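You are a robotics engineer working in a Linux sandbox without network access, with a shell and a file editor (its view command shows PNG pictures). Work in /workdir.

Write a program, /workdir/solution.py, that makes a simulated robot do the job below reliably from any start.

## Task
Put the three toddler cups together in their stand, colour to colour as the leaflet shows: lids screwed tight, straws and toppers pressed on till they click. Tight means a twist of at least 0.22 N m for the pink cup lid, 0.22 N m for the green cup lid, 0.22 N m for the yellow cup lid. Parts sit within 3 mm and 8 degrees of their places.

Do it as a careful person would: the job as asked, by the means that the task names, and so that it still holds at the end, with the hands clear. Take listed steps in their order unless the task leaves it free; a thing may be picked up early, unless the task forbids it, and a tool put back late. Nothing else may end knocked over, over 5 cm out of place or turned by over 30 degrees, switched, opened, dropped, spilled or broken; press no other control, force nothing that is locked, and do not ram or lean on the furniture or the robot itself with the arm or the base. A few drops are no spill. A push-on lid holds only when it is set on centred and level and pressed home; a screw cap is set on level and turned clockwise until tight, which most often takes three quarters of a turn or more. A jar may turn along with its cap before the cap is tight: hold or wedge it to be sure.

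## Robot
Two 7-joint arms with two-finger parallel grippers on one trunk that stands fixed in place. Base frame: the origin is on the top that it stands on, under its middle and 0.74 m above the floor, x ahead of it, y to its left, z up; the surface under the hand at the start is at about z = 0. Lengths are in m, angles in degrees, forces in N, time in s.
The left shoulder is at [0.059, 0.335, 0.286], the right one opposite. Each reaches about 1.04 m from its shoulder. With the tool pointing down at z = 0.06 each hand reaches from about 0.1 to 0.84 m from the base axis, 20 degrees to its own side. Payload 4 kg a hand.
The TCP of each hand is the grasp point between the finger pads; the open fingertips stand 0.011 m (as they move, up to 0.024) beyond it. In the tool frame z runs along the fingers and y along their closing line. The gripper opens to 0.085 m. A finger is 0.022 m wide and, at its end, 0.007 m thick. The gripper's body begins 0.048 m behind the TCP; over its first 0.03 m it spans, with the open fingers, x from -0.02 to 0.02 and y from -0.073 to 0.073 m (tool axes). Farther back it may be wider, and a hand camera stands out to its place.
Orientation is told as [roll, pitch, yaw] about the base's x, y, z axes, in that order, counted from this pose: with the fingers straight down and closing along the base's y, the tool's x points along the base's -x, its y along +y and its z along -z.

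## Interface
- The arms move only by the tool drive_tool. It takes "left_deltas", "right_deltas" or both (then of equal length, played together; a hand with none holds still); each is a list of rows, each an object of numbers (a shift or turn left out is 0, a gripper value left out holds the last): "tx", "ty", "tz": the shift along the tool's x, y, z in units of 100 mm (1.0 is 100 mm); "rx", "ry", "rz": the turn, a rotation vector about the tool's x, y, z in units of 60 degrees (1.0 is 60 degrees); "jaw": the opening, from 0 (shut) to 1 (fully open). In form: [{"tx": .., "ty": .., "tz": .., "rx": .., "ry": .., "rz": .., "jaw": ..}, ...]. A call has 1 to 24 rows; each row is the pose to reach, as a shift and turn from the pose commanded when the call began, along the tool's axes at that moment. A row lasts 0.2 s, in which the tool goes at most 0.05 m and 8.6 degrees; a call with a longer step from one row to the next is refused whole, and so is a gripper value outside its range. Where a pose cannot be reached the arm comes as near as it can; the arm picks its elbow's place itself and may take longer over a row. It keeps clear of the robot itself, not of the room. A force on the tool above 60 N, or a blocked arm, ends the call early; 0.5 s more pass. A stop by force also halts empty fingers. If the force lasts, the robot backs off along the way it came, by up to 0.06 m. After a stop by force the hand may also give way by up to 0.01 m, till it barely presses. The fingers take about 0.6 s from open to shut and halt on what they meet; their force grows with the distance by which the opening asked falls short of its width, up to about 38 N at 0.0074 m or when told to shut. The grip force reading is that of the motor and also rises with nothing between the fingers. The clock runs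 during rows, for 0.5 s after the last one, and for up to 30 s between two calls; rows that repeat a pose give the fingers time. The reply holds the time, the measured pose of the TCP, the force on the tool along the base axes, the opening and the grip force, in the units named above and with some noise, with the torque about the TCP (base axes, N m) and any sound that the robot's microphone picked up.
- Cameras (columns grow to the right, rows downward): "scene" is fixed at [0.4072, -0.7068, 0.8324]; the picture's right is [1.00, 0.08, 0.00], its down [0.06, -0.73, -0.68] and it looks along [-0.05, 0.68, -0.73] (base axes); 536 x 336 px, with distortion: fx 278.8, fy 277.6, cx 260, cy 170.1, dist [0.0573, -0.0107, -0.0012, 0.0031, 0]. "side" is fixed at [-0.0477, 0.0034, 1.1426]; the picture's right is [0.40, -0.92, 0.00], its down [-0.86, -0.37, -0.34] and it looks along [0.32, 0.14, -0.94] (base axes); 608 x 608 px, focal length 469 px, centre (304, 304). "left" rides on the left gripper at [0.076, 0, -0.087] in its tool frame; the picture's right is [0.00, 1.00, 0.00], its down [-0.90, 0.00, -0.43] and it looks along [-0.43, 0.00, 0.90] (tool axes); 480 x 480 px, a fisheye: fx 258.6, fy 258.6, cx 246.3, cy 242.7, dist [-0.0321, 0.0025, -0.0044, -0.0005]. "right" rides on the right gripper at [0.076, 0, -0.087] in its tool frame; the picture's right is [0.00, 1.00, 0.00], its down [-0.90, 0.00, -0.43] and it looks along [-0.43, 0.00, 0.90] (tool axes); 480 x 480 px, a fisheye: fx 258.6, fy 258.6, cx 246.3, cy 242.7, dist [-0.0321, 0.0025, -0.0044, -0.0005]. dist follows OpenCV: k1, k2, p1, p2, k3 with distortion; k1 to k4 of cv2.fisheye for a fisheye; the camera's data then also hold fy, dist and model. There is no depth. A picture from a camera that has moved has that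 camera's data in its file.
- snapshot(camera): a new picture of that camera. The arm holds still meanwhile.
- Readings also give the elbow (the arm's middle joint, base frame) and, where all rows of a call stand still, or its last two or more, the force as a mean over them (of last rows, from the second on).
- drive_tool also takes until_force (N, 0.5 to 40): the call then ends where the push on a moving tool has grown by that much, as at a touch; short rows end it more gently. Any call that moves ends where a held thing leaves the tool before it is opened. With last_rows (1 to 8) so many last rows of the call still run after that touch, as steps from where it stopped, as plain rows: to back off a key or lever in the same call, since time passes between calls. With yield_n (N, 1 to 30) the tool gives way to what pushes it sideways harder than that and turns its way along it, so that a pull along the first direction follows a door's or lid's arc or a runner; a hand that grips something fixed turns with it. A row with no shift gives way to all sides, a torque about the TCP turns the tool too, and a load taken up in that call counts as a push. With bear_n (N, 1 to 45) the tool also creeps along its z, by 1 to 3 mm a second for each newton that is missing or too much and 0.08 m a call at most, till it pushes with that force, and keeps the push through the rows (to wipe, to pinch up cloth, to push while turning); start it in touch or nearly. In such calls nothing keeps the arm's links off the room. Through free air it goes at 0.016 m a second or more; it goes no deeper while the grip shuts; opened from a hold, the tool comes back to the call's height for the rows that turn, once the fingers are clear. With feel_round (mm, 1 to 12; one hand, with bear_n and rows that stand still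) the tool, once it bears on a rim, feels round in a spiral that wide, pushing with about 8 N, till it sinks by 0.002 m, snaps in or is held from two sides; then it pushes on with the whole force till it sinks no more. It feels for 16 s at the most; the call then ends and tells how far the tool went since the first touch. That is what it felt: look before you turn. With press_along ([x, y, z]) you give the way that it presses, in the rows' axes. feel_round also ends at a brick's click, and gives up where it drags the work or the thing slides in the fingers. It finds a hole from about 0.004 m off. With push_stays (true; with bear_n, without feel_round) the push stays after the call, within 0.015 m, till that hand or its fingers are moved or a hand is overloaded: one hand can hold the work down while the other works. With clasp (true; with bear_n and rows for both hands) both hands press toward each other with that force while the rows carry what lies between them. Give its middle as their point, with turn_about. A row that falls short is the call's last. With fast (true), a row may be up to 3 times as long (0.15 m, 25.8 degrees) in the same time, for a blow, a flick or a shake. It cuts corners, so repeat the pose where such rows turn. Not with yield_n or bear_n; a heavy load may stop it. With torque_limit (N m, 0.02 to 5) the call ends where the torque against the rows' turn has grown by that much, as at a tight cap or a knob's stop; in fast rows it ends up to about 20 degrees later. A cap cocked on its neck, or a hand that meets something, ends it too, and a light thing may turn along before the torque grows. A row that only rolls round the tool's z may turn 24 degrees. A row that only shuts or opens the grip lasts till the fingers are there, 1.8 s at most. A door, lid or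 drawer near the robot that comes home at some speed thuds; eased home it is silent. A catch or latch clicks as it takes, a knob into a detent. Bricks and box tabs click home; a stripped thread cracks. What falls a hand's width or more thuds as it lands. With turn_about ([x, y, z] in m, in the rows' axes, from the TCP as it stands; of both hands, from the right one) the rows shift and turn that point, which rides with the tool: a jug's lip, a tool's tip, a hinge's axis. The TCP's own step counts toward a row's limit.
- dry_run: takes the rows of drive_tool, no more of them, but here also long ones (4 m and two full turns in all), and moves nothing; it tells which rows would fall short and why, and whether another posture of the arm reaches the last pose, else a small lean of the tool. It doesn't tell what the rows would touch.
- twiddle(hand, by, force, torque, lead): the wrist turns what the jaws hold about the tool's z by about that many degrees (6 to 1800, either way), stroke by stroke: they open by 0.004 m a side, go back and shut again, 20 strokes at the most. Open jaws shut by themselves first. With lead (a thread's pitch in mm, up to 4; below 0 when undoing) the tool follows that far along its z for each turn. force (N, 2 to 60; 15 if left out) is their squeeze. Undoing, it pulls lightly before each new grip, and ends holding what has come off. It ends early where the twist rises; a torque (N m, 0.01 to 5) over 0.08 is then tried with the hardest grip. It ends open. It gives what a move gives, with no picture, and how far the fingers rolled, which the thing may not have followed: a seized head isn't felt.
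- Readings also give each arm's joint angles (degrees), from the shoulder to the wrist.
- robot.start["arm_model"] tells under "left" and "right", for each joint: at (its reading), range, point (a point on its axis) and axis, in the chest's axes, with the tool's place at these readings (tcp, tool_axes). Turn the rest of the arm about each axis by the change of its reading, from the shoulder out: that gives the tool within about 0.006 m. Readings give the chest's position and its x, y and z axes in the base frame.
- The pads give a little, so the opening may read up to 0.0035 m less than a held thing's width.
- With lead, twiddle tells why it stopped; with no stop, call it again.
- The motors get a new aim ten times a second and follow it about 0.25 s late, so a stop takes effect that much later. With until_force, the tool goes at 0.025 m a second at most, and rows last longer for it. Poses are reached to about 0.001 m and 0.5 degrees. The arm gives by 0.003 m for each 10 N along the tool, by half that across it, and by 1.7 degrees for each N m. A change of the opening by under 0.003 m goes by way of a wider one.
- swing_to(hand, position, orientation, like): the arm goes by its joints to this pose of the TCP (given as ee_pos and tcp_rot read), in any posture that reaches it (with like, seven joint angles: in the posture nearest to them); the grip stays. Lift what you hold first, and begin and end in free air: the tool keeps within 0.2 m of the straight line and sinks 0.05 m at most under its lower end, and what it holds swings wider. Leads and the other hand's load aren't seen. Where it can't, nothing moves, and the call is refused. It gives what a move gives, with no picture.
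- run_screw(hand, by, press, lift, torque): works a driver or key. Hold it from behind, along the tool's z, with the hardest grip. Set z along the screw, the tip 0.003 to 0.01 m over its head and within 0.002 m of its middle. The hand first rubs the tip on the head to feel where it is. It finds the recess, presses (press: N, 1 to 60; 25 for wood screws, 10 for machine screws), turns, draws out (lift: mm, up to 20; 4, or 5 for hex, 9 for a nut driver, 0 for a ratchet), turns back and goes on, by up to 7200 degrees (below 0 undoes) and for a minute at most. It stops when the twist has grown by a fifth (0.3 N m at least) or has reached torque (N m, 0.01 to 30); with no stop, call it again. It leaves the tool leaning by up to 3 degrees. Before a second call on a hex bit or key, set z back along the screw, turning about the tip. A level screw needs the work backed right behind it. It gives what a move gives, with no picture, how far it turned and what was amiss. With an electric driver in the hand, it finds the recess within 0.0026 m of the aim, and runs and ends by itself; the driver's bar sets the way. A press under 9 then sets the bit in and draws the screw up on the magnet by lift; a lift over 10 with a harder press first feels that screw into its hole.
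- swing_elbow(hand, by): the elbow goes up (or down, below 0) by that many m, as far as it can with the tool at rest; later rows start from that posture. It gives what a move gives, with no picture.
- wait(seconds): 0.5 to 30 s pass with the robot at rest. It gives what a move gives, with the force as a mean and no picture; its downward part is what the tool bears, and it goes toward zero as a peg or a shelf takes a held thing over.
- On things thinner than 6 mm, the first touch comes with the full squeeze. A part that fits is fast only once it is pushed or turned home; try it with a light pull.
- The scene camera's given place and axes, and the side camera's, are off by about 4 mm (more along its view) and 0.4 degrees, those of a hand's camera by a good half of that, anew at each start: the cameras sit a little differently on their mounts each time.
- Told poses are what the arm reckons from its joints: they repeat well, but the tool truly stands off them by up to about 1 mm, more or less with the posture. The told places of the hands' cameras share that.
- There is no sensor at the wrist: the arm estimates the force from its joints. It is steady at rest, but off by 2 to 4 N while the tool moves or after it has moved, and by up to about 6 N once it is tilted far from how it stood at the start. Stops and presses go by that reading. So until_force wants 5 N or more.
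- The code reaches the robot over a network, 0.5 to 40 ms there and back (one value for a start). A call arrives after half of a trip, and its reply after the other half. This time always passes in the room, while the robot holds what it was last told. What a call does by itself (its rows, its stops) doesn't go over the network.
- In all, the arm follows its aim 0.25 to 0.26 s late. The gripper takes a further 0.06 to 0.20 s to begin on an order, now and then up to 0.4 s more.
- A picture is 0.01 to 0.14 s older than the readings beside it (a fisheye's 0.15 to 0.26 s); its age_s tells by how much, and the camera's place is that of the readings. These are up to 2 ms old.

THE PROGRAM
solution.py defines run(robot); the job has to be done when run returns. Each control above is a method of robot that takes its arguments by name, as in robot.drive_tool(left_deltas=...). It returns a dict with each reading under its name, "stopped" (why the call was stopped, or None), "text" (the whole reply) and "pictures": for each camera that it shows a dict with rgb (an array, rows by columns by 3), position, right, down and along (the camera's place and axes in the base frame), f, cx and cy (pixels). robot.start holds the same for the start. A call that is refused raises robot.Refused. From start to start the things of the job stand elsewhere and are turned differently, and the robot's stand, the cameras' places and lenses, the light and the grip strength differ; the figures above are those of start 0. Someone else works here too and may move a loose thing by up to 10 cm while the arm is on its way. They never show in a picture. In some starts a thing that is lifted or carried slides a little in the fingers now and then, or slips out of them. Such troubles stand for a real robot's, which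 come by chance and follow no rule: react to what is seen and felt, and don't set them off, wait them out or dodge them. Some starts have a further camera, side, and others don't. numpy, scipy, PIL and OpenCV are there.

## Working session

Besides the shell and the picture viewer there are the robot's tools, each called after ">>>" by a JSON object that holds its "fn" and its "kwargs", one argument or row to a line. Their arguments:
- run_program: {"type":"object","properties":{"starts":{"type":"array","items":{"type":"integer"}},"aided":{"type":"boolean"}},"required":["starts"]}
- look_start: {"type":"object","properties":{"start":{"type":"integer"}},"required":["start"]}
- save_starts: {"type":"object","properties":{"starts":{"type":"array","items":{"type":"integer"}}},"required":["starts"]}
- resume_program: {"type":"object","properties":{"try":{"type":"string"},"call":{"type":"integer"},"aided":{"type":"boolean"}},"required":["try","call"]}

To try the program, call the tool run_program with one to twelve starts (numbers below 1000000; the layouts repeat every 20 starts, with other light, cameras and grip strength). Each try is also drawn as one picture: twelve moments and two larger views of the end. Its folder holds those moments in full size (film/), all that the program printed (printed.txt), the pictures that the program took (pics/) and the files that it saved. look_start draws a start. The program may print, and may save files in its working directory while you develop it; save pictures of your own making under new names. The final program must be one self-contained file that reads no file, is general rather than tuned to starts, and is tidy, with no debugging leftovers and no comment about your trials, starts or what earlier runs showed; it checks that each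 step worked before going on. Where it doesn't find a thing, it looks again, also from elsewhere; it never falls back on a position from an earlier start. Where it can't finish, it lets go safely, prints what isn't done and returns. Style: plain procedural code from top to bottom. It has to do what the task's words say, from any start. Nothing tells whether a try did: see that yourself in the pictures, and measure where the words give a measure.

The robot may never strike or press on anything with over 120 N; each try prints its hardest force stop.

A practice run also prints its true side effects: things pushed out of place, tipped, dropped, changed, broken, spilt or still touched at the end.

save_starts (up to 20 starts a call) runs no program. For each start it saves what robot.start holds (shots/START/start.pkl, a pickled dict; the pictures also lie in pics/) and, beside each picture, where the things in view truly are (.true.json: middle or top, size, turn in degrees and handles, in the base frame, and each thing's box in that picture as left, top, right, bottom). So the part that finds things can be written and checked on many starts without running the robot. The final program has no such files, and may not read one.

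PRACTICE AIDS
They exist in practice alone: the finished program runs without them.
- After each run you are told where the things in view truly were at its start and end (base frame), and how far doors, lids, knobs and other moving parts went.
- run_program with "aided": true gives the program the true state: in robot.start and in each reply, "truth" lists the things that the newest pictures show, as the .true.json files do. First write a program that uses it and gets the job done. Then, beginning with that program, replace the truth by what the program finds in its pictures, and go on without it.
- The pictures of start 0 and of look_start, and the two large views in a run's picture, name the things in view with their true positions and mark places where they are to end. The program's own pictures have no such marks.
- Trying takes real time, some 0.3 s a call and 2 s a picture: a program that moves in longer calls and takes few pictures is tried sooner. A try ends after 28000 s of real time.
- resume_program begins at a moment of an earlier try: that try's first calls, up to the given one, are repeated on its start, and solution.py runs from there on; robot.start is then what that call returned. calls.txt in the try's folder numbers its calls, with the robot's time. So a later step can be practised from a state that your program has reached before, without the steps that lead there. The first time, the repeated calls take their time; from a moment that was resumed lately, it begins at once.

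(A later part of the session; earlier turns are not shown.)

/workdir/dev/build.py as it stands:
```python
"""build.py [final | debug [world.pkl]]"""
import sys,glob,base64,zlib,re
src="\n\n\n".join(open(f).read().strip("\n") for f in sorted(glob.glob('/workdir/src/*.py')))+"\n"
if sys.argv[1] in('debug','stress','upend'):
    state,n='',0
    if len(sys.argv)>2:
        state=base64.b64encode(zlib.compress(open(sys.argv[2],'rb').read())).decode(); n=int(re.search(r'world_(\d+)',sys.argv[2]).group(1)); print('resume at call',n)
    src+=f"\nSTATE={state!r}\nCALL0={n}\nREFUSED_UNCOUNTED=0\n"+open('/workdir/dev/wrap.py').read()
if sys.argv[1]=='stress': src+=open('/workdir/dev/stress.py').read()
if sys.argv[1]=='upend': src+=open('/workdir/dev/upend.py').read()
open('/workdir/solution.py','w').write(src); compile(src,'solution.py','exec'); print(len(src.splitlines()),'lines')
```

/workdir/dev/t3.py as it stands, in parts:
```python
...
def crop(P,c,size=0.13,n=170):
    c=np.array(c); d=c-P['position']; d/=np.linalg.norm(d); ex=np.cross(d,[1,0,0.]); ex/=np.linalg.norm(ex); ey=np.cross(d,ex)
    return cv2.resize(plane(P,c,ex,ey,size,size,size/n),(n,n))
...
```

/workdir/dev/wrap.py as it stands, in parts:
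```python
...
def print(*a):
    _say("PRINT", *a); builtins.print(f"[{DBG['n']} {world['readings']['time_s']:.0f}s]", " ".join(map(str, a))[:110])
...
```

```bash
cd /workdir; cat src/k_job.py
```

```text
# ---------------------------------------------------------------- handling a part

def reach_in(hand, tcp, axes):
    """Goes the last stretch along the fingers."""
    for back, step in ((STAND_OFF, .015), (.012, .01), (0, .004)):
        if not is_near(hand, tcp - back * axes[:, 2], axes, .001, .5):
            if drive(hand, tcp - back * axes[:, 2], axes, step, until_force=10)["stopped"]:
                world["mishaps"].append((tcp, axes))
                raise RuntimeError("the fingers met something")
    align(hand, tcp, axes)


def take_hold(hand, width):
    """Shuts the fingers, and checks that they hold something this wide."""
    set_opening(hand, 0)
    if abs(opening_of(hand) - width) > .004:
        world["mishaps"].append(tool_pose(hand))
        let_go(hand, min(max(width, opening_of(hand)) + .009, FULL_OPENING))
        raise RuntimeError("the fingers missed it")


def let_go(hand, opening):
    """Opens the fingers and draws them back along themselves."""
    set_opening(hand, opening)
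    for part in world["parts"]:
        if part["holder"] == hand:
            part.update(pose=held_pose(part), holder=None)
    tcp, axes = tool_pose(hand)
    drive(hand, tcp - STAND_OFF * axes[:, 2], axes, .012)
    if opening < PEEP:
        set_opening(hand, PEEP)


def come_up_to(part, rest):
    """Looks at a part from two sides and ends before it; returns the plan for carrying it, or None."""
    views = []
    for _ in range(8):
        plan = part["pose"] and plan_carry(part, rest)
        if not plan:
            return None
        hand, stance = plan["hand"], plan["pick"]
        tcp, axes = tool_on(part["pose"], plan["grip"]["in hand"], stance["closing"])
        before, middle = tcp - STAND_OFF * axes[:, 2], middle_of(part["kind"], part["pose"])
        if len(views) == 2 and is_near(hand, before, axes, .008, 6):
            return plan
        part["hand"] = hand
        ready(hand, max(stance["opening"], PEEP))
        spot = not views and viewpoint(hand, part, middle, axes, stance["joints"], .3 * (not is_upright(part["pose"])))
        go(hand, *(spot or (before, axes, stance["joints"])))
        views = views[-1:] + [look(hand)]
        if any(it is part for it in refresh(views[-1], middle)):
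            views = []
        elif not measure(part, views):
            views = []
            inspect(part)
    raise RuntimeError("its place stays unsure")


def pick_up(part, rest=None):
    """Takes a part in a grip that suits its seat, or a resting pose; returns the stance for that, or None."""
    plan = come_up_to(part, rest)
    if not plan:
        return None
    hand, grip, stance, up = plan["hand"], plan["grip"], plan["pick"], lift_for(part)
    ready(hand, stance["opening"])
    reach_in(hand, *tool_on(part["pose"], grip["in hand"], stance["closing"]))
    take_hold(hand, grip["width"])
    tcp, axes = tool_pose(hand)
    foot, axis = (part["pose"][0] - tcp) @ axes, part["pose"][1] @ axes
    part.update({"holder": hand, "pose": None, "width": opening_of(hand), "clicked": False, "carried": True,
                 "down": -UP @ axes, "in hand": (foot * [1, 0, 1], unit(axis * [1, 0, 1]))})
    if rise(hand, up, until_force=12)["stopped"]:
        raise RuntimeError("it is caught on something")
    return plan["put"]


def is_held(part):
    return opening_of(part["holder"]) > .6 * part["width"]


def press_down(part, lowest, force):
    """Lowers a held part slowly till its foot is at this height; returns whether it bore on something first."""
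    for _ in range(3):
        way = held_pose(part)[0][2] - lowest
        if way > .0005 and rise(part["holder"], -min(way, .024), .001, until_force=force)["stopped"]:
            return True
        if way <= .024:
            break
    return False


def click_home(part, hand, force):
    """Presses a millimetre at a time and stops at the click, since any more may lever the straw out."""
    unloaded = world["readings"][hand + "_ft_force"][2]
    for _ in range(12):
        if not part["clicked"] and world["readings"][hand + "_ft_force"][2] < unloaded + force:
            rise(hand, -.001)


def insert(part, closing):
    """Lowers a part that hangs over its seat into it; whether it went home."""
    hand, kind, seat = part["holder"], part["kind"], seat_of(part)[0]
    align(hand, *tool_on((at_height(seat, HOVER[kind]), UP), part["in hand"], closing))
    tcp, axes = tool_on((at_height(seat, ENTRY[kind] + .004), UP), part["in hand"], closing)
    if drive(hand, tcp, axes, .005, until_force=8)["stopped"]:
        return False
    align(hand, tcp, axes)
    for force in (7, 8, 10):
        if kind not in CLICKING:
            press_down(part, seat[2] - .007, force)
        elif not part["clicked"] and not press_down(part, seat[2] + .003, force):
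            click_home(part, hand, force)
        height = held_pose(part)[0][2]
        if part["clicked"] or (kind not in CLICKING and height < seat[2] + HOME_WITHIN[kind]):
            return part["clicked"] or height > seat[2] - .005
        if force < 10 and height > ENTRY[kind] - .004:
            command("drive_tool", **{hand + "_deltas": [{"tz": 0.}]}, bear_n=7, feel_round=3,
                    press_along=(-UP @ axes).tolist())
    return False


def hang_over_seat(part, stance):
    """Carries a part over its seat, measuring both on the way; returns the stance as corrected."""
    hand, lift = part["holder"], hover_of(part)
    tcp, axes = tool_on(seat_of(part), part["in hand"], stance["closing"])
    mouth = at_height(seat_of(part)[0], MOUTH[part["kind"]])
    spot, views = viewpoint(hand, beneath(part), mouth, axes, stance["joints"]), []
    for _ in range(5):
        go(hand, *(spot or (tcp + lift * UP, axes, stance["joints"])))
        views = views[-1:] + [look(hand)]
        if not is_held(part):
            raise RuntimeError("it has slipped out of the fingers")
        measure_in_hand(part, views[-1])
        if measure_seat(part, views):
            part["seat missed"] = 0
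        elif len(views) == 2:
            part["seat missed"] += 1
            raise RuntimeError("its seat isn't where it was")
        stance = plan_put(part, seat_of(part), lift, stance["joints"])
        tcp, axes = tool_on(seat_of(part), part["in hand"], stance["closing"])
        if not spot and len(views) == 2 and is_near(hand, tcp + lift * UP, axes, .008, 6):
            return stance
        spot = None
    raise RuntimeError("it won't hang steady over its seat")


def put_in_stand(part, stance):
    hand = part["holder"]
    for _ in range(3):
        stance = hang_over_seat(part, stance)
        if insert(part, stance["closing"]):
            break
        rise(hand, HOVER[part["kind"]] - held_pose(part)[0][2])
    else:
        raise RuntimeError("it won't go in")
    let_go(hand, stance["opening"])
    foot, axis = part["pose"]
    part.update(pose=(at_height(foot + SHOWS_FROM[part["kind"]] * axis, seat_of(part)[0][2]), UP), seated=True)
    if not is_seen_seated(part, hand):
        part.update(pose=None, seated=False)
        raise RuntimeError("it isn't seen in its seat")


def press_straw_in(straw):
    """Takes a straw that has sprung out of its lid by its collar, below any topper, and clicks it in again."""
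    options, grips = [], [grip for grip in grips_of("straw", STRAW_COLLAR) if 45 <= grip["lean"] <= 75]
    for hand in HANDS:
        things = obstacles(hand, straw, parked(other(hand))[2])
        for grip in grips:
            ways = grip["cost"] < 2 and stances(hand, "straw", seat_of(straw), grip, 0, things)
            if ways:
                cost = ways["cost"] + .2 * travel(ways["joints"], joints_of(hand)) + 3 * abs(grip["lean"] - 60)
                cost += 50 * straw["failed with"].count(hand)
                options.append((cost.min(), hand, grip, stance_at(ways, cost.argmin())))
    if not options:
        raise RuntimeError("there is no way to take hold of it")
    _, hand, grip, stance = min(options, key=lambda option: option[0])
    straw["hand"] = hand
    ready(hand, PEEP)
    tcp, axes = tool_on(seat_of(straw), grip["in hand"], stance["closing"])
    go(hand, tcp - STAND_OFF * axes[:, 2], axes, stance["joints"])
    views = [look(hand)]
    measure_stand(views)
    if not measure_stack(beneath(straw), views):
        raise RuntimeError("its lid isn't where it was")
    set_opening(hand, stance["opening"])
    reach_in(hand, *tool_on(seat_of(straw), grip["in hand"], stance["closing"]))
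    set_opening(hand, 0)
    if abs(opening_of(hand) - grip["width"]) < .005:
        click_home(straw, hand, 10)
    let_go(hand, stance["opening"])
    if not straw["clicked"]:
        raise RuntimeError("it won't click in")


def put_down(part, goal, stance):
    hand = part["holder"]
    for _ in range(2):
        tcp, axes = tool_on(goal, part["in hand"], stance["closing"])
        go(hand, tcp + LIFT * UP, axes, stance["joints"])
        measure_in_hand(part, look(hand))
        stance = plan_put(part, goal, LIFT, stance["joints"])
        tcp, axes = tool_on(goal, part["in hand"], stance["closing"])
        if is_near(hand, tcp + LIFT * UP, axes, .01, 8):
            break
    if not drive(hand, tcp + .006 * UP, axes, .005, until_force=7)["stopped"]:
        drive(hand, tcp - .001 * UP, axes, .001, until_force=5)
    let_go(hand, stance["opening"])


def relay(part):
    """Lays a part down where, and turned so that, it can be taken for its seat."""
    rest = plan_relay(part)
    stance = rest and pick_up(part, rest)
    if stance:
        put_down(part, rest, stance)


def nudge(part):
    """Pushes a part out of a place where the fingers can't get round it, and finds it again."""
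    plan = plan_nudge(part)
    if plan:
        hand, tcp, axes, stroke = (plan[key] for key in ("hand", "tcp", "axes", "stroke"))
        part["hand"] = hand
        ready(hand, 0)
        go(hand, tcp - STAND_OFF * axes[:, 2], axes, plan["joints"])
        reach_in(hand, tcp, axes)
        drive(hand, tcp + stroke, axes, .003, until_force=7)
        end = tool_pose(hand)[0]
        drive(hand, end - STAND_OFF * axes[:, 2], axes, .012)
        part["pose"] = part["pose"][0] + (end - tcp) * [1, 1, 0], part["pose"][1]
        inspect(part)


def set_aside(part):
    """Puts a part that is still held down in a free place, at worst by dropping it from just above."""
    hand = part["holder"]
    if hand_clearance(hand_shape(hand), *tool_pose(hand), obstacles(hand)) < .003:
        rise(hand, max(.02, HOVER[part["kind"]] - held_pose(part)[0][2]), until_force=12)
    for rest in resting_places(part["kind"], RESTS[part["kind"]][:2], tool_pose(hand)[0], 4):
        if stances(hand, part["kind"], rest, part, LIFT, obstacles(hand)):
            put_down(part, rest, plan_put(part, rest, LIFT, joints_of(hand)))
            return
    spot = resting_places(part["kind"], [0], tool_pose(hand)[0], 1)[0][0]
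    go(hand, spot + .15 * UP, leaning(0, 0))
    rise(hand, .002 - hand_clearance(hand_shape(hand), *tool_pose(hand), obstacles(hand)), .005, until_force=6)
    let_go(hand, min(part["width"] + .02, FULL_OPENING))


# ---------------------------------------------------------------- screwing a lid on

def roll_room(hand, way, most, lid):
    """How far the hand can roll about its axis, clockwise (1) or back (-1)."""
    tcp, axes = tool_pose(hand)
    angles = np.arange(4, most + 1, 4.)
    room = hand_clearance(hand_spheres(LID_OPENING), tcp, axes @ spin(2, np.radians(way * angles)),
                          obstacles(hand, lid))
    free = (room > .001) & (way * SIDE[hand] * joints_of(hand)[6] + angles < 135)
    return 4. * np.cumprod(free).sum()


def plan_screwing(lid):
    """Stances for one hand over the lid and for the other one round the cup."""
    cup, best = part_of("cup", lid["colour"]), None
    turning = next(grip for grip in grips_of("lid") if grip["lean"] == 0)
    holds = [grip for grip in grips_of("cup", CUP_WAIST) if 45 <= grip["lean"] <= 75 and grip["cost"] < 2]
    for hand in HANDS:
        over = stances(hand, "lid", lid["pose"], turning, 0, obstacles(hand, lid, parked(other(hand))[2]))
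        if not over:
            continue
        cost = over["cost"] + .3 * np.abs(SIDE[hand] * over["joints"][:, 6] - 30) + 30 * (hand != lid["hand"])
        cost += 100 * lid["failed with"].count(hand)
        compact = (np.abs(over["joints"][:, [2, 4]]) < [45, 90]).all(1)
        for i in [i for i in np.argsort(cost) if compact[i]][:30]:
            if best and cost[i] + 60 > best["cost"]:
                break
            swept = [obstacles(other(hand), cup, over["joints"][i] + np.eye(7)[6] * SIDE[hand] * angle)
                     for angle in (0, TIGHTENING_STROKE)]
            things = *swept[0][:2], np.r_[swept[0][2], swept[1][2]]
            for grip in holds:
                beside = stances(other(hand), "cup", cup["pose"], grip, 0, things)
                if beside and (not best or cost[i] + beside["cost"].min() < best["cost"]):
                    best = {"hand": hand, "cost": cost[i] + beside["cost"].min(), "turning": turning, "holding": grip,
                            "over": stance_at(over, i), "beside": stance_at(beside, beside["cost"].argmin())}
    if not best:
        raise RuntimeError("the cup can't be held while its lid is turned")
    return best


def straddle(hand, lid, plan):
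    """Looks at a lid from just above and lowers the open fingers round it."""
    views = [look(hand)]
    measure_stand(views)
    if not measure_stack(lid, views):
        raise RuntimeError("the lid isn't on its cup")
    height, tilt = lid_offset(lid, views)
    if not lid["turned"] and (height > LID_SET_ON + .004 or tilt > 6):
        lid.update(seated=False, pose=None)
        raise RuntimeError("the lid isn't level on its cup")
    reach_in(hand, *tool_on((at_height(lid["pose"][0], SEATED["lid"] + .004), UP), plan["turning"]["in hand"],
                            plan["over"]["closing"]))


def run_down(hand, lid):
    """Turns a lid down its thread in long strokes, pressing lightly."""
    tcp, axes = tool_pose(hand)
    back = roll_room(hand, -1, 96, lid)
    room = back + roll_room(hand, 1, 124 - back, lid)
    if room < TIGHTENING_STROKE:
        raise RuntimeError("there is no room to turn the lid")
    count = int(np.ceil(RUN_DOWN / room))
    lid["turned"] = True
    for stroke in range(count):
        roll(hand, -RUN_DOWN / count if stroke else -back, 20)
        align(hand, tcp, axes @ spin(2, np.radians(-back)), 1)
        take_hold(hand, HOLDS["lid"][0][2])
        roll(hand, RUN_DOWN / count, 12, bear_n=7)
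        set_opening(hand, LID_OPENING)
    lid["pose"] = at_height(lid["pose"][0], SEATED["lid"]), UP


def twists_felt(hand):
    """The twist about the upright that the turning hand and the holding hand feel."""
    return np.array([world["readings"][hand + "_torque"][2], -world["readings"][other(hand) + "_torque"][2]])


def tighten(hand):
    """Turns a lid on in small steps while the other hand holds its cup; returns the twist reached."""
    tcp, axes = tool_pose(hand)
    for _ in range(20):
        set_opening(hand, 0)
        unloaded, twist, turned = twists_felt(hand), 0, 0
        while twist < TIGHT and turned < TIGHTENING_STROKE:
            step = 2 if twist > .1 or not turned else 4
            roll(hand, step, 1)
            turned, twist = turned + step, np.min(twists_felt(hand) - unloaded)
        set_opening(hand, LID_OPENING)
        if twist > TIGHT_ENOUGH:
            break
        align(hand, tcp, axes)
    return twist


def screw_on(lid):
    """Runs a lid down its thread, then holds the cup with the other hand and turns the lid tight."""
    plan = plan_screwing(lid)
    hand, holder, over, beside = plan["hand"], other(plan["hand"]), plan["over"], plan["beside"]
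    lid["hand"] = hand
    ready(hand, LID_OPENING)
    tcp, axes = tool_on(lid["pose"], plan["turning"]["in hand"], over["closing"])
    go(hand, tcp + STAND_OFF * UP, axes, over["joints"])
    if not lid["turned"]:
        straddle(hand, lid, plan)
        run_down(hand, lid)
        rise(hand, STAND_OFF)
    views = [look(hand)]
    measure_stand(views)
    measure_stack(lid, views)

    ready(holder, beside["opening"])
    waist, waist_axes = tool_on(part_of("cup", lid["colour"])["pose"], plan["holding"]["in hand"], beside["closing"])
    go(holder, waist - STAND_OFF * waist_axes[:, 2], waist_axes, beside["joints"])
    reach_in(holder, waist, waist_axes)
    take_hold(holder, plan["holding"]["width"])
    go(hand, tcp + STAND_OFF * UP, axes, over["joints"])
    straddle(hand, lid, plan)
    twist = tighten(hand)

    rise(hand, STAND_OFF)
    views = [look(hand)]
    park(hand)
    let_go(holder, beside["opening"])
    height, tilt = lid_offset(lid, views + [look(holder)])
    if twist < TIGHT_ENOUGH or abs(height - SEATED["lid"]) > .003 or tilt > 6:
        raise RuntimeError("the lid doesn't come tight and level")


# ---------------------------------------------------------------- the job

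def fit(part):
    """Takes a part from where it lies to its place in the stand."""
    if world["unsure"] or part["pose"] is None:
        survey()
    if part["seat missed"] > 1 and beneath(part):
        beneath(part).update(seated=False, done=False, pose=None, turned=False)
        part["seat missed"] = 0
        raise RuntimeError("the part beneath it is missing")
    if part["clicked"] and part["pose"] and norm(part["pose"][0] - seat_of(part)[0]) < .006:
        part.update(pose=seat_of(part), seated=True)
    if not part["seated"]:
        if part["pose"] and may_be_upended(part):
            inspect(part)
        stance = pick_up(part)
        if not stance and part["tries"] == 1:   # there may be more room once the others of its kind are in
            return
        for remedy in (inspect, relay, nudge, relay):
            if not stance and part["pose"]:
                remedy(part)
                stance = pick_up(part)
        if not stance:
            world["doubted"] += [middle_of(part["kind"], part["pose"])] if part["pose"] else []
            raise RuntimeError("it can't be found or reached")
        put_in_stand(part, stance)
    if part["kind"] == "lid":
        screw_on(part)
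    if part["kind"] == "straw" and not part["clicked"]:
        press_straw_in(part)
    part["done"] = True


def free_hand(hand):
    """Opens a hand that is close to something, and draws it back."""
    if hand_clearance(hand_spheres(opening_of(hand)), *tool_pose(hand), obstacles(hand)) < .01:
        let_go(hand, min(opening_of(hand) + .012, FULL_OPENING))


def recover():
    """Empties and frees both hands after a setback."""
    for part in world["parts"]:
        for _ in range(3):
            if part["holder"] and is_held(part):
                attempt(set_aside, part)
        if part["holder"]:
            attempt(let_go if is_held(part) else set_opening, part["holder"], min(part["width"] + .012, FULL_OPENING))
            part.update(holder=None, pose=None)
    for hand in sorted(HANDS, key=lambda hand: tool_pose(hand)[1][2, 2]):
        attempt(free_hand, hand)
    world["unsure"] = True


def next_part():
    """The next part in the leaflet's order, leaving awkward ones till the end of their step."""
    waiting = [part for part in world["parts"]
               if not part["done"] and part["tries"] < TRIES and (not beneath(part) or beneath(part)["done"])]
    return min(waiting, default=None, key=lambda part: (STEPS.index(part["kind"]), part["tries"], not part["pose"]))


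def run(robot):
    parts = [{"kind": kind, "colour": colour, "pose": None, "holder": None, "hand": None, "seated": False,
              "carried": False, "clicked": False, "turned": False, "done": False, "tries": 0, "seat missed": 0,
              "score": 0, "failed with": []} for kind in STEPS for colour in COLOURS]
    world.update(robot=robot, readings=robot.start, parts=parts, current=None, unsure=False, surveys=0, doubted=[],
                 mishaps=[], gains={}, lever={}, mount={hand: np.zeros(6) for hand in HANDS})
    if attempt(get_bearings, robot.start) or attempt(get_bearings, robot.start):
        while part := next_part():
            world["current"] = part
            part["tries"] += 1
            if not attempt(fit, part):
                part["failed with"].append(part["hand"])
                recover()
    world["current"] = None
    for hand in HANDS:
        attempt(park, hand)
    left = [f"{part['colour']} {part['kind']}" for part in parts if not part["done"]]
    print("Not done: " + ", ".join(left) if left else "All three cups are together.")
```

```bash
cd /workdir; python3 - <<'E'
import glob,os
from PIL import Image, ImageDraw
runs=sorted(glob.glob('runs/031_*'))
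for half in (0,1):
  W=Image.new('RGB',(5*400,2*400))
  for i,r in enumerate(runs[half*5:half*5+5]):
    p=sorted(glob.glob(r+'/pics/*.png'),key=lambda f:int(os.path.basename(f).split('_')[0]))
    print(r,len(p),p[-1])
    im=Image.open(p[-1]).resize((400,400)); ImageDraw.Draw(im).text((3,3),r[-3:],fill=(255,255,0))
    W.paste(im,(i*400,0))
    f=sorted(glob.glob(r+'/film/*.png'))[-1]
    im=Image.open(f); print(im.size); w,h=im.size
    im=im.crop((w//2-h*0.35,h*0.1,w//2+h*0.35,h*0.8)).resize((400,400),Image.LANCZOS)
    W.paste(im,(i*400,400))
  W.save(f'/tmp/last031_{half}.png')
E
```

```text
runs/031_start500 135 runs/031_start500/pics/1047_left.png
(640, 400)
runs/031_start501 172 runs/031_start501/pics/1229_left.png
(640, 400)
runs/031_start503 134 runs/031_start503/pics/1065_right.png
(640, 400)
runs/031_start506 127 runs/031_start506/pics/1020_right.png
(640, 400)
runs/031_start508 188 runs/031_start508/pics/1301_right.png
(640, 400)
runs/031_start509 153 runs/031_start509/pics/1163_left.png
(640, 400)
runs/031_start512 129 runs/031_start512/pics/1039_right.png
(640, 400)
runs/031_start513 157 runs/031_start513/pics/1214_right.png
(640, 400)
runs/031_start517 146 runs/031_start517/pics/1157_left.png
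(640, 400)
runs/031_start519 131 runs/031_start519/pics/1044_right.png
(640, 400)
```

View /tmp/last031_0.png

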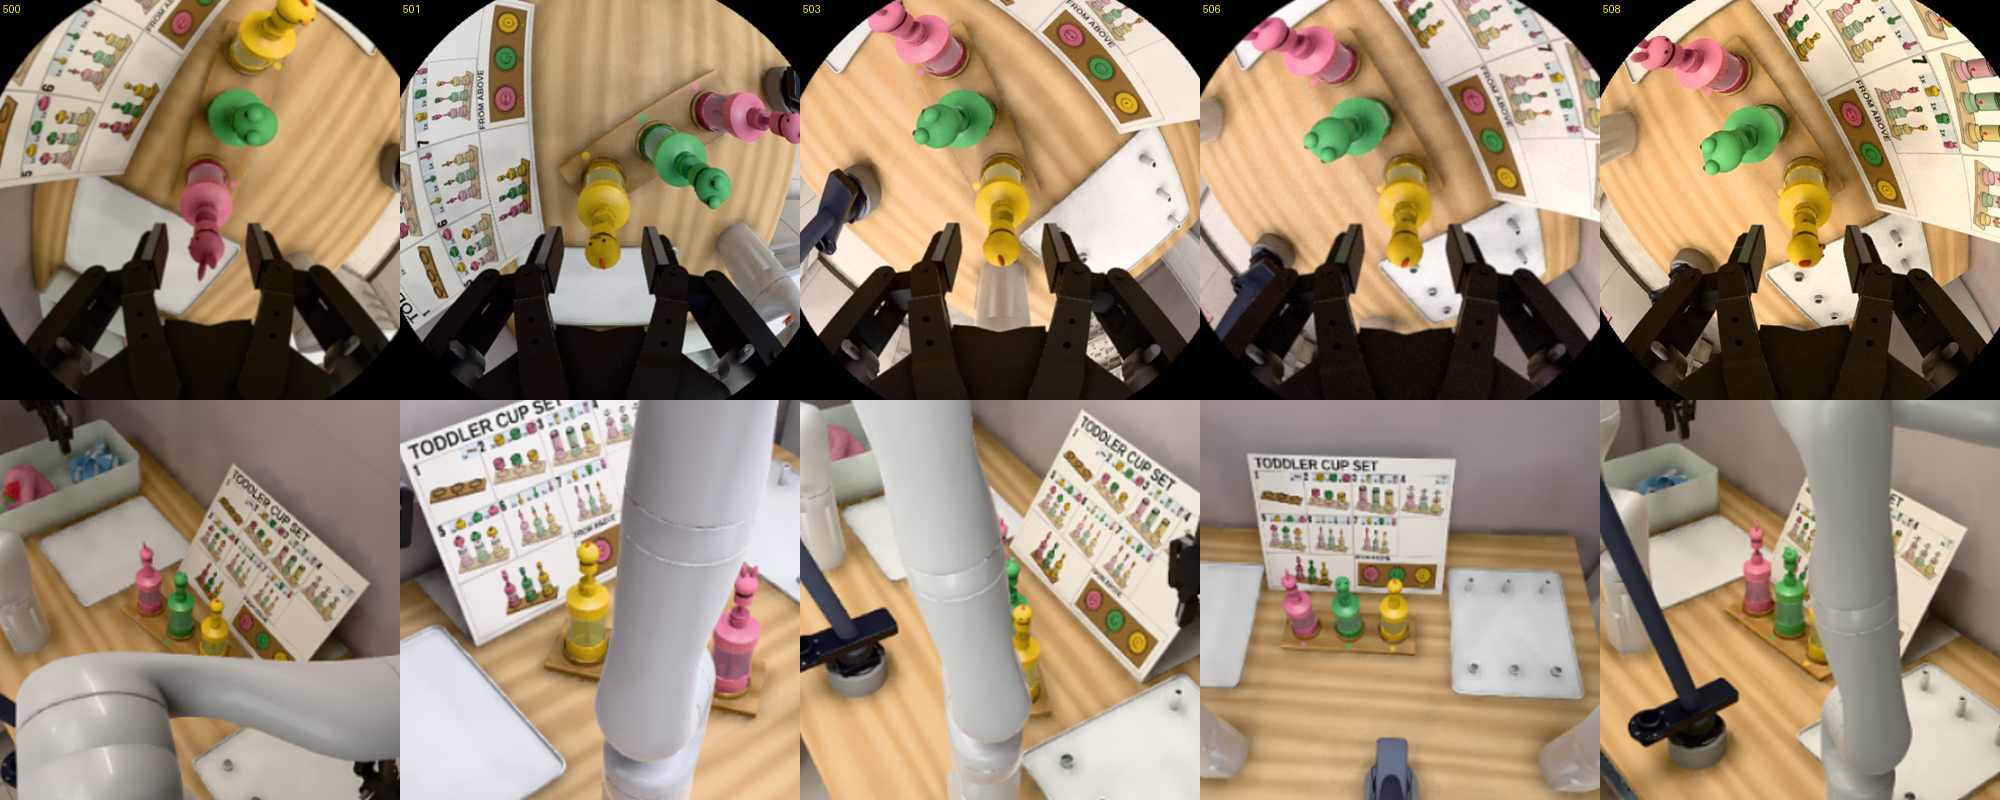

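View /tmp/last031_1.png

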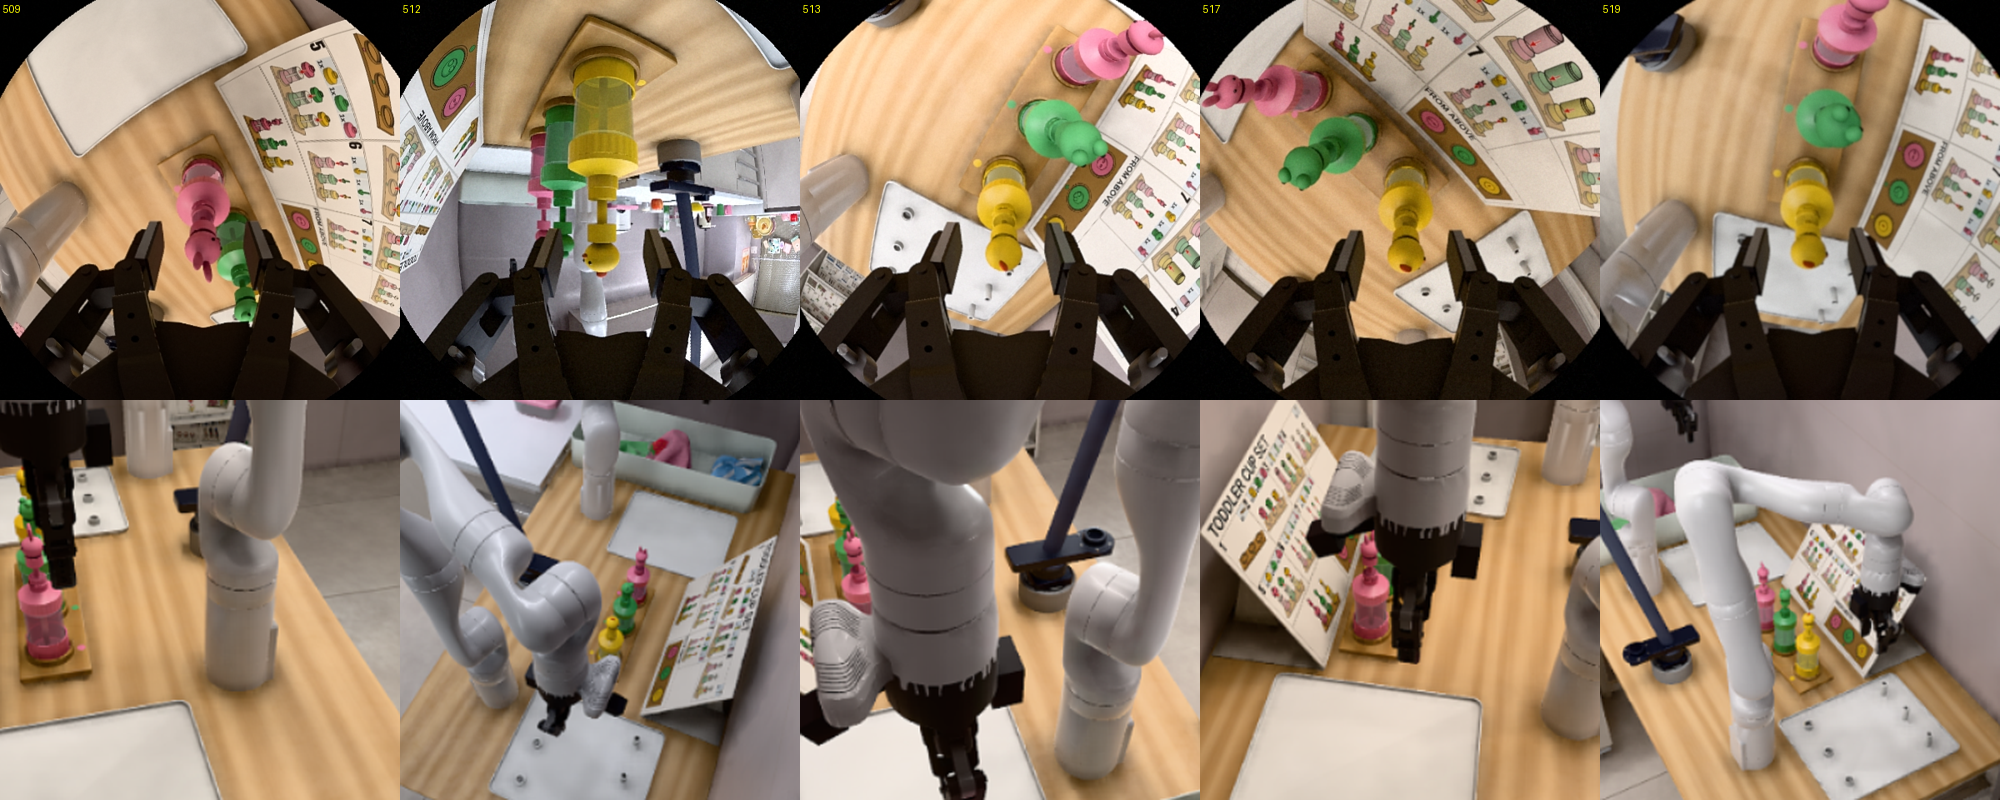

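```bash
cd /workdir; grep -n "TIGHT" src/a_head.py; grep -n -i "click\|sound\|pop" src/f_arm.py; python3 dev/pops.py runs/028_* 2>&1 | tail -30; grep -h "tighten" runs/028_*/log.txt | cut -c1-140 | head -40; python3 - <<'E'
import glob,os
from PIL import Image, ImageDraw
p=sorted(glob.glob('runs/031_start509/pics/*.png'),key=lambda f:int(os.path.basename(f).split('_')[0]))[-18:]
W=Image.new('RGB',(6*320,3*320))
for i,f in enumerate(p):
    im=Image.open(f).resize((320,320)); ImageDraw.Draw(im).text((3,3),os.path.basename(f),fill=(255,255,0))
    W.paste(im,(i%6*320,i//6*320))
W.save('/tmp/l509.png')
E
```

```text
83:LID_OPENING, RUN_DOWN, TIGHTENING_STROKE = .07, 620, 20
84:TIGHT, TIGHT_ENOUGH = .5, .33  # N m: the twist aimed at, and the least if the cup slips in the fingers
   762 pink straw     drive  ['snap'] z 0.1756 Fz 2.1 tilt 15  dz next -0.0015 F next -0.5
   800 green straw    drive  ['snap'] z 0.1751 Fz 4.2 tilt 30  dz next -0.0012 F next 0.7
   842 yellow straw   drive  ['snap'] z 0.1728 Fz 4.1 tilt 0  dz next -0.0011 F next 0.2
   883 pink topper    drive  ['snap'] z 0.2066 Fz 1.2 tilt 0  dz next -0.0001 F next 0.7
   921 green topper   drive  ['snap'] z 0.2083 Fz -0.8 tilt 0  dz next -0.0002 F next -1.1
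   922 green topper   jaw    ['pop'] z 0.2081 Fz -1.1 tilt 1  dz next 0.0496 F next 0.5
   940 green straw    jaw    ['snap'] z 0.1619 Fz 0.9 tilt 60  dz next -0.0001 F next 0.7
   982 yellow topper  drive  ['snap'] z 0.2095 Fz 0.8 tilt 15  dz next -0.0008 F next -0.5
runs/028_start412
   262 yellow cup     swing  ['thud'] z 0.2336 Fz -0.5 tilt 14 STOP dz next 0.0003 F next 0.4
   1414 pink straw     drive  ['snap'] z 0.1744 Fz 5.6 tilt 15  dz next -0.0018 F next 2.3
   1452 green straw    drive  ['snap'] z 0.1745 Fz 5.9 tilt 30  dz next -0.0009 F next 3.7
   1494 pink topper    drive  ['snap'] z 0.2073 Fz 3.9 tilt 0  dz next -0.0012 F next 2.1
   1540 green topper   drive  ['snap'] z 0.2076 Fz 2.4 tilt 0  dz next -0.0002 F next 0.2
runs/028_start414
   759 pink straw     drive  ['snap'] z 0.1728 Fz 3.3 tilt 0  dz next -0.0017 F next -0.5
   803 green straw    drive  ['snap'] z 0.1743 Fz 3.6 tilt 45  dz next -0.0007 F next 0.9
   846 yellow straw   drive  ['snap'] z 0.1731 Fz 4.0 tilt 0  dz next -0.0011 F next -0.1
   889 pink topper    drive  ['snap'] z 0.2078 Fz 1.2 tilt 0  dz next -0.0001 F next 0.5
   931 green topper   drive  ['snap'] z 0.2072 Fz 3.9 tilt 0  dz next -0.0005 F next 0.8
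   932 green topper   jaw    ['pop'] z 0.2067 Fz 0.8 tilt 0  dz next 0.0502 F next -0.1
   950 green straw    jaw    ['snap'] z 0.1618 Fz 1.0 tilt 60  dz next -0.0001 F next 0.6
   992 yellow topper  drive  ['snap'] z 0.2098 Fz 1.9 tilt 15  dz next -0.0004 F next 0.4
runs/028_start417
   814 green straw    drive  ['snap'] z 0.1726 Fz 2.1 tilt 0  dz next -0.0011 F next -1.0
   856 yellow straw   drive  ['snap'] z 0.1734 Fz 2.0 tilt 0  dz next -0.0009 F next -0.9
   945 pink straw     drive  ['snap'] z 0.1698 Fz 0.9 tilt 60  dz next -0.0008 F next -1.2
   986 pink topper    drive  ['snap'] z 0.2096 Fz 0.8 tilt 15  dz next -0.0010 F next -0.9
   1032 green topper   drive  ['snap'] z 0.2075 Fz 5.0 tilt 0  dz next -0.0011 F next 0.9
   1076 yellow topper  drive  ['snap'] z 0.2095 Fz 1.8 tilt 30  dz next -0.0010 F next 0.1
[836 1386s] tighten 0.51
[940 1544s] tighten 0.64
[585 957s] tighten 0.5700000000000001
[689 1115s] tighten 0.5800000000000001
[795 1277s] tighten 0.51
[493 776s] tighten 0.55
[598 931s] tighten 0.75
[705 1093s] tighten 0.51
[492 783s] tighten 0.86
[598 950s] tighten 0.7699999999999999
[705 1107s] tighten 0.78
[539 825s] tighten 0.59
[649 996s] tighten 0.67
[757 1155s] tighten 0.69
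[492 760s] tighten 0.54
[597 924s] tighten 0.67
[701 1083s] tighten 0.65
[495 791s] tighten 0.69
[599 945s] tighten 0.55
[719 1118s] tighten 0.71
[1259 1934s] tighten 0.6900000000000001
[1368 2092s] tighten 0.6799999999999999
[501 820s] tighten 0.56
[612 984s] tighten 0.69
[714 1140s] tighten 0.6
[551 891s] tighten 0.53
[656 1050s] tighten 0.66
[769 1218s] tighten 0.43
```

View /tmp/l509.png

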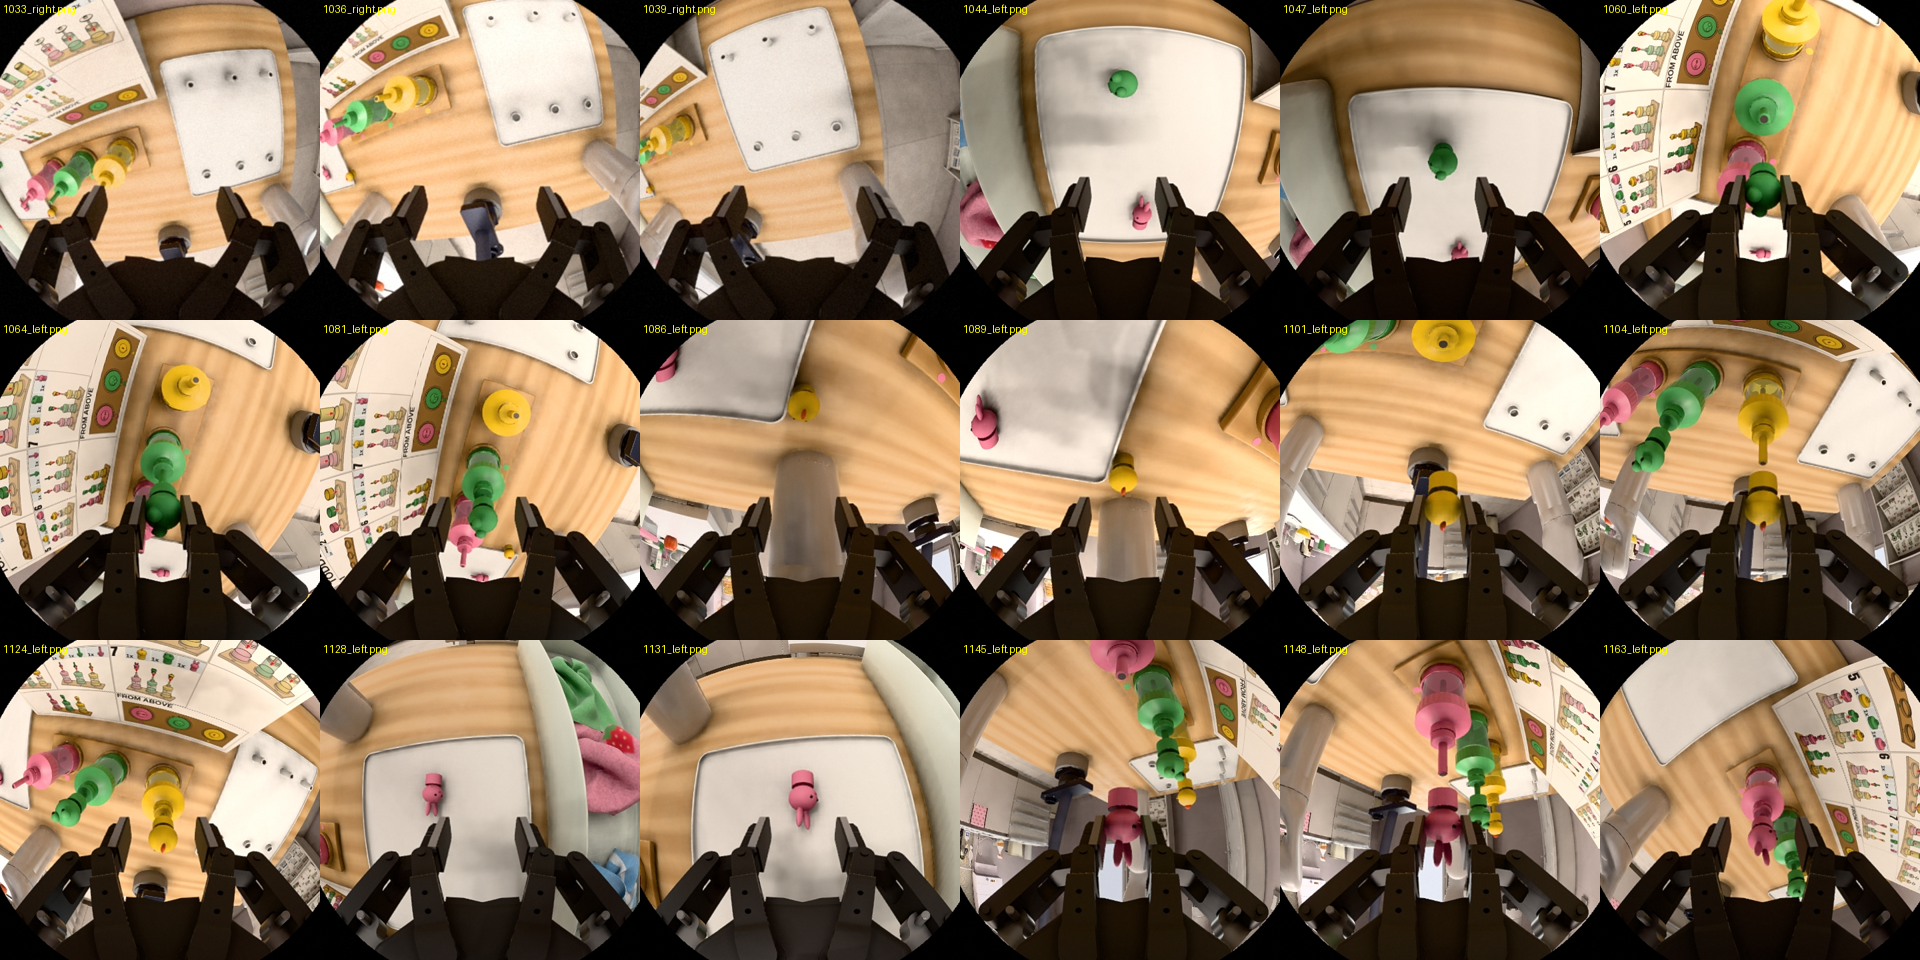

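```bash
cd /workdir; grep -n -B3 -A22 "pop" src/h_move.py src/j_sight.py src/g_find.py | head -80
python3 dev/build.py debug
```

```text
src/h_move.py-2-# Whatever goes wrong on the way raises RuntimeError; the main loop recovers from it.
src/h_move.py-3-
src/h_move.py-4-def take_note(sound):
src/h_move.py:5:    """A snap is the part in hand clicking home; a pop is the nearest straw springing out of its lid."""
src/h_move.py-6-    if sound == "snap" and world["current"]:
src/h_move.py-7-        world["current"]["clicked"] = True
src/h_move.py:8:    if sound == "pop":
src/h_move.py-9-        hands = np.array([tool_pose(hand)[0] for hand in HANDS])
src/h_move.py-10-        colour = min(COLOURS, key=lambda colour: norm(hands - ring_place(colour, SEATED["topper"])).min())
src/h_move.py-11-        part_of("straw", colour).update(clicked=False, done=False)
src/h_move.py-12-
src/h_move.py-13-
src/h_move.py-14-def command(name, **arguments):
src/h_move.py-15-    reply = getattr(world["robot"], name)(**arguments)
src/h_move.py-16-    if "left_ee_pos" in reply:
src/h_move.py-17-        world["readings"] = reply
src/h_move.py-18-    for sound in reply.get("heard", "").split(", "):
src/h_move.py-19-        take_note(sound)
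src/h_move.py-20-    reason = reply.get("stopped") or ""
src/h_move.py-21-    if any(words in reason for words in ("left the tool", "blocked", "passed its limit")):
src/h_move.py-22-        raise RuntimeError(reason)
src/h_move.py-23-    return reply
src/h_move.py-24-
src/h_move.py-25-
src/h_move.py-26-def attempt(step, *arguments):
src/h_move.py-27-    """Runs a step; tells what went wrong, and returns whether it worked."""
src/h_move.py-28-    try:
src/h_move.py-29-        step(*arguments)
src/h_move.py-30-    except (RuntimeError, world["robot"].Refused) as trouble:
2457 lines
```

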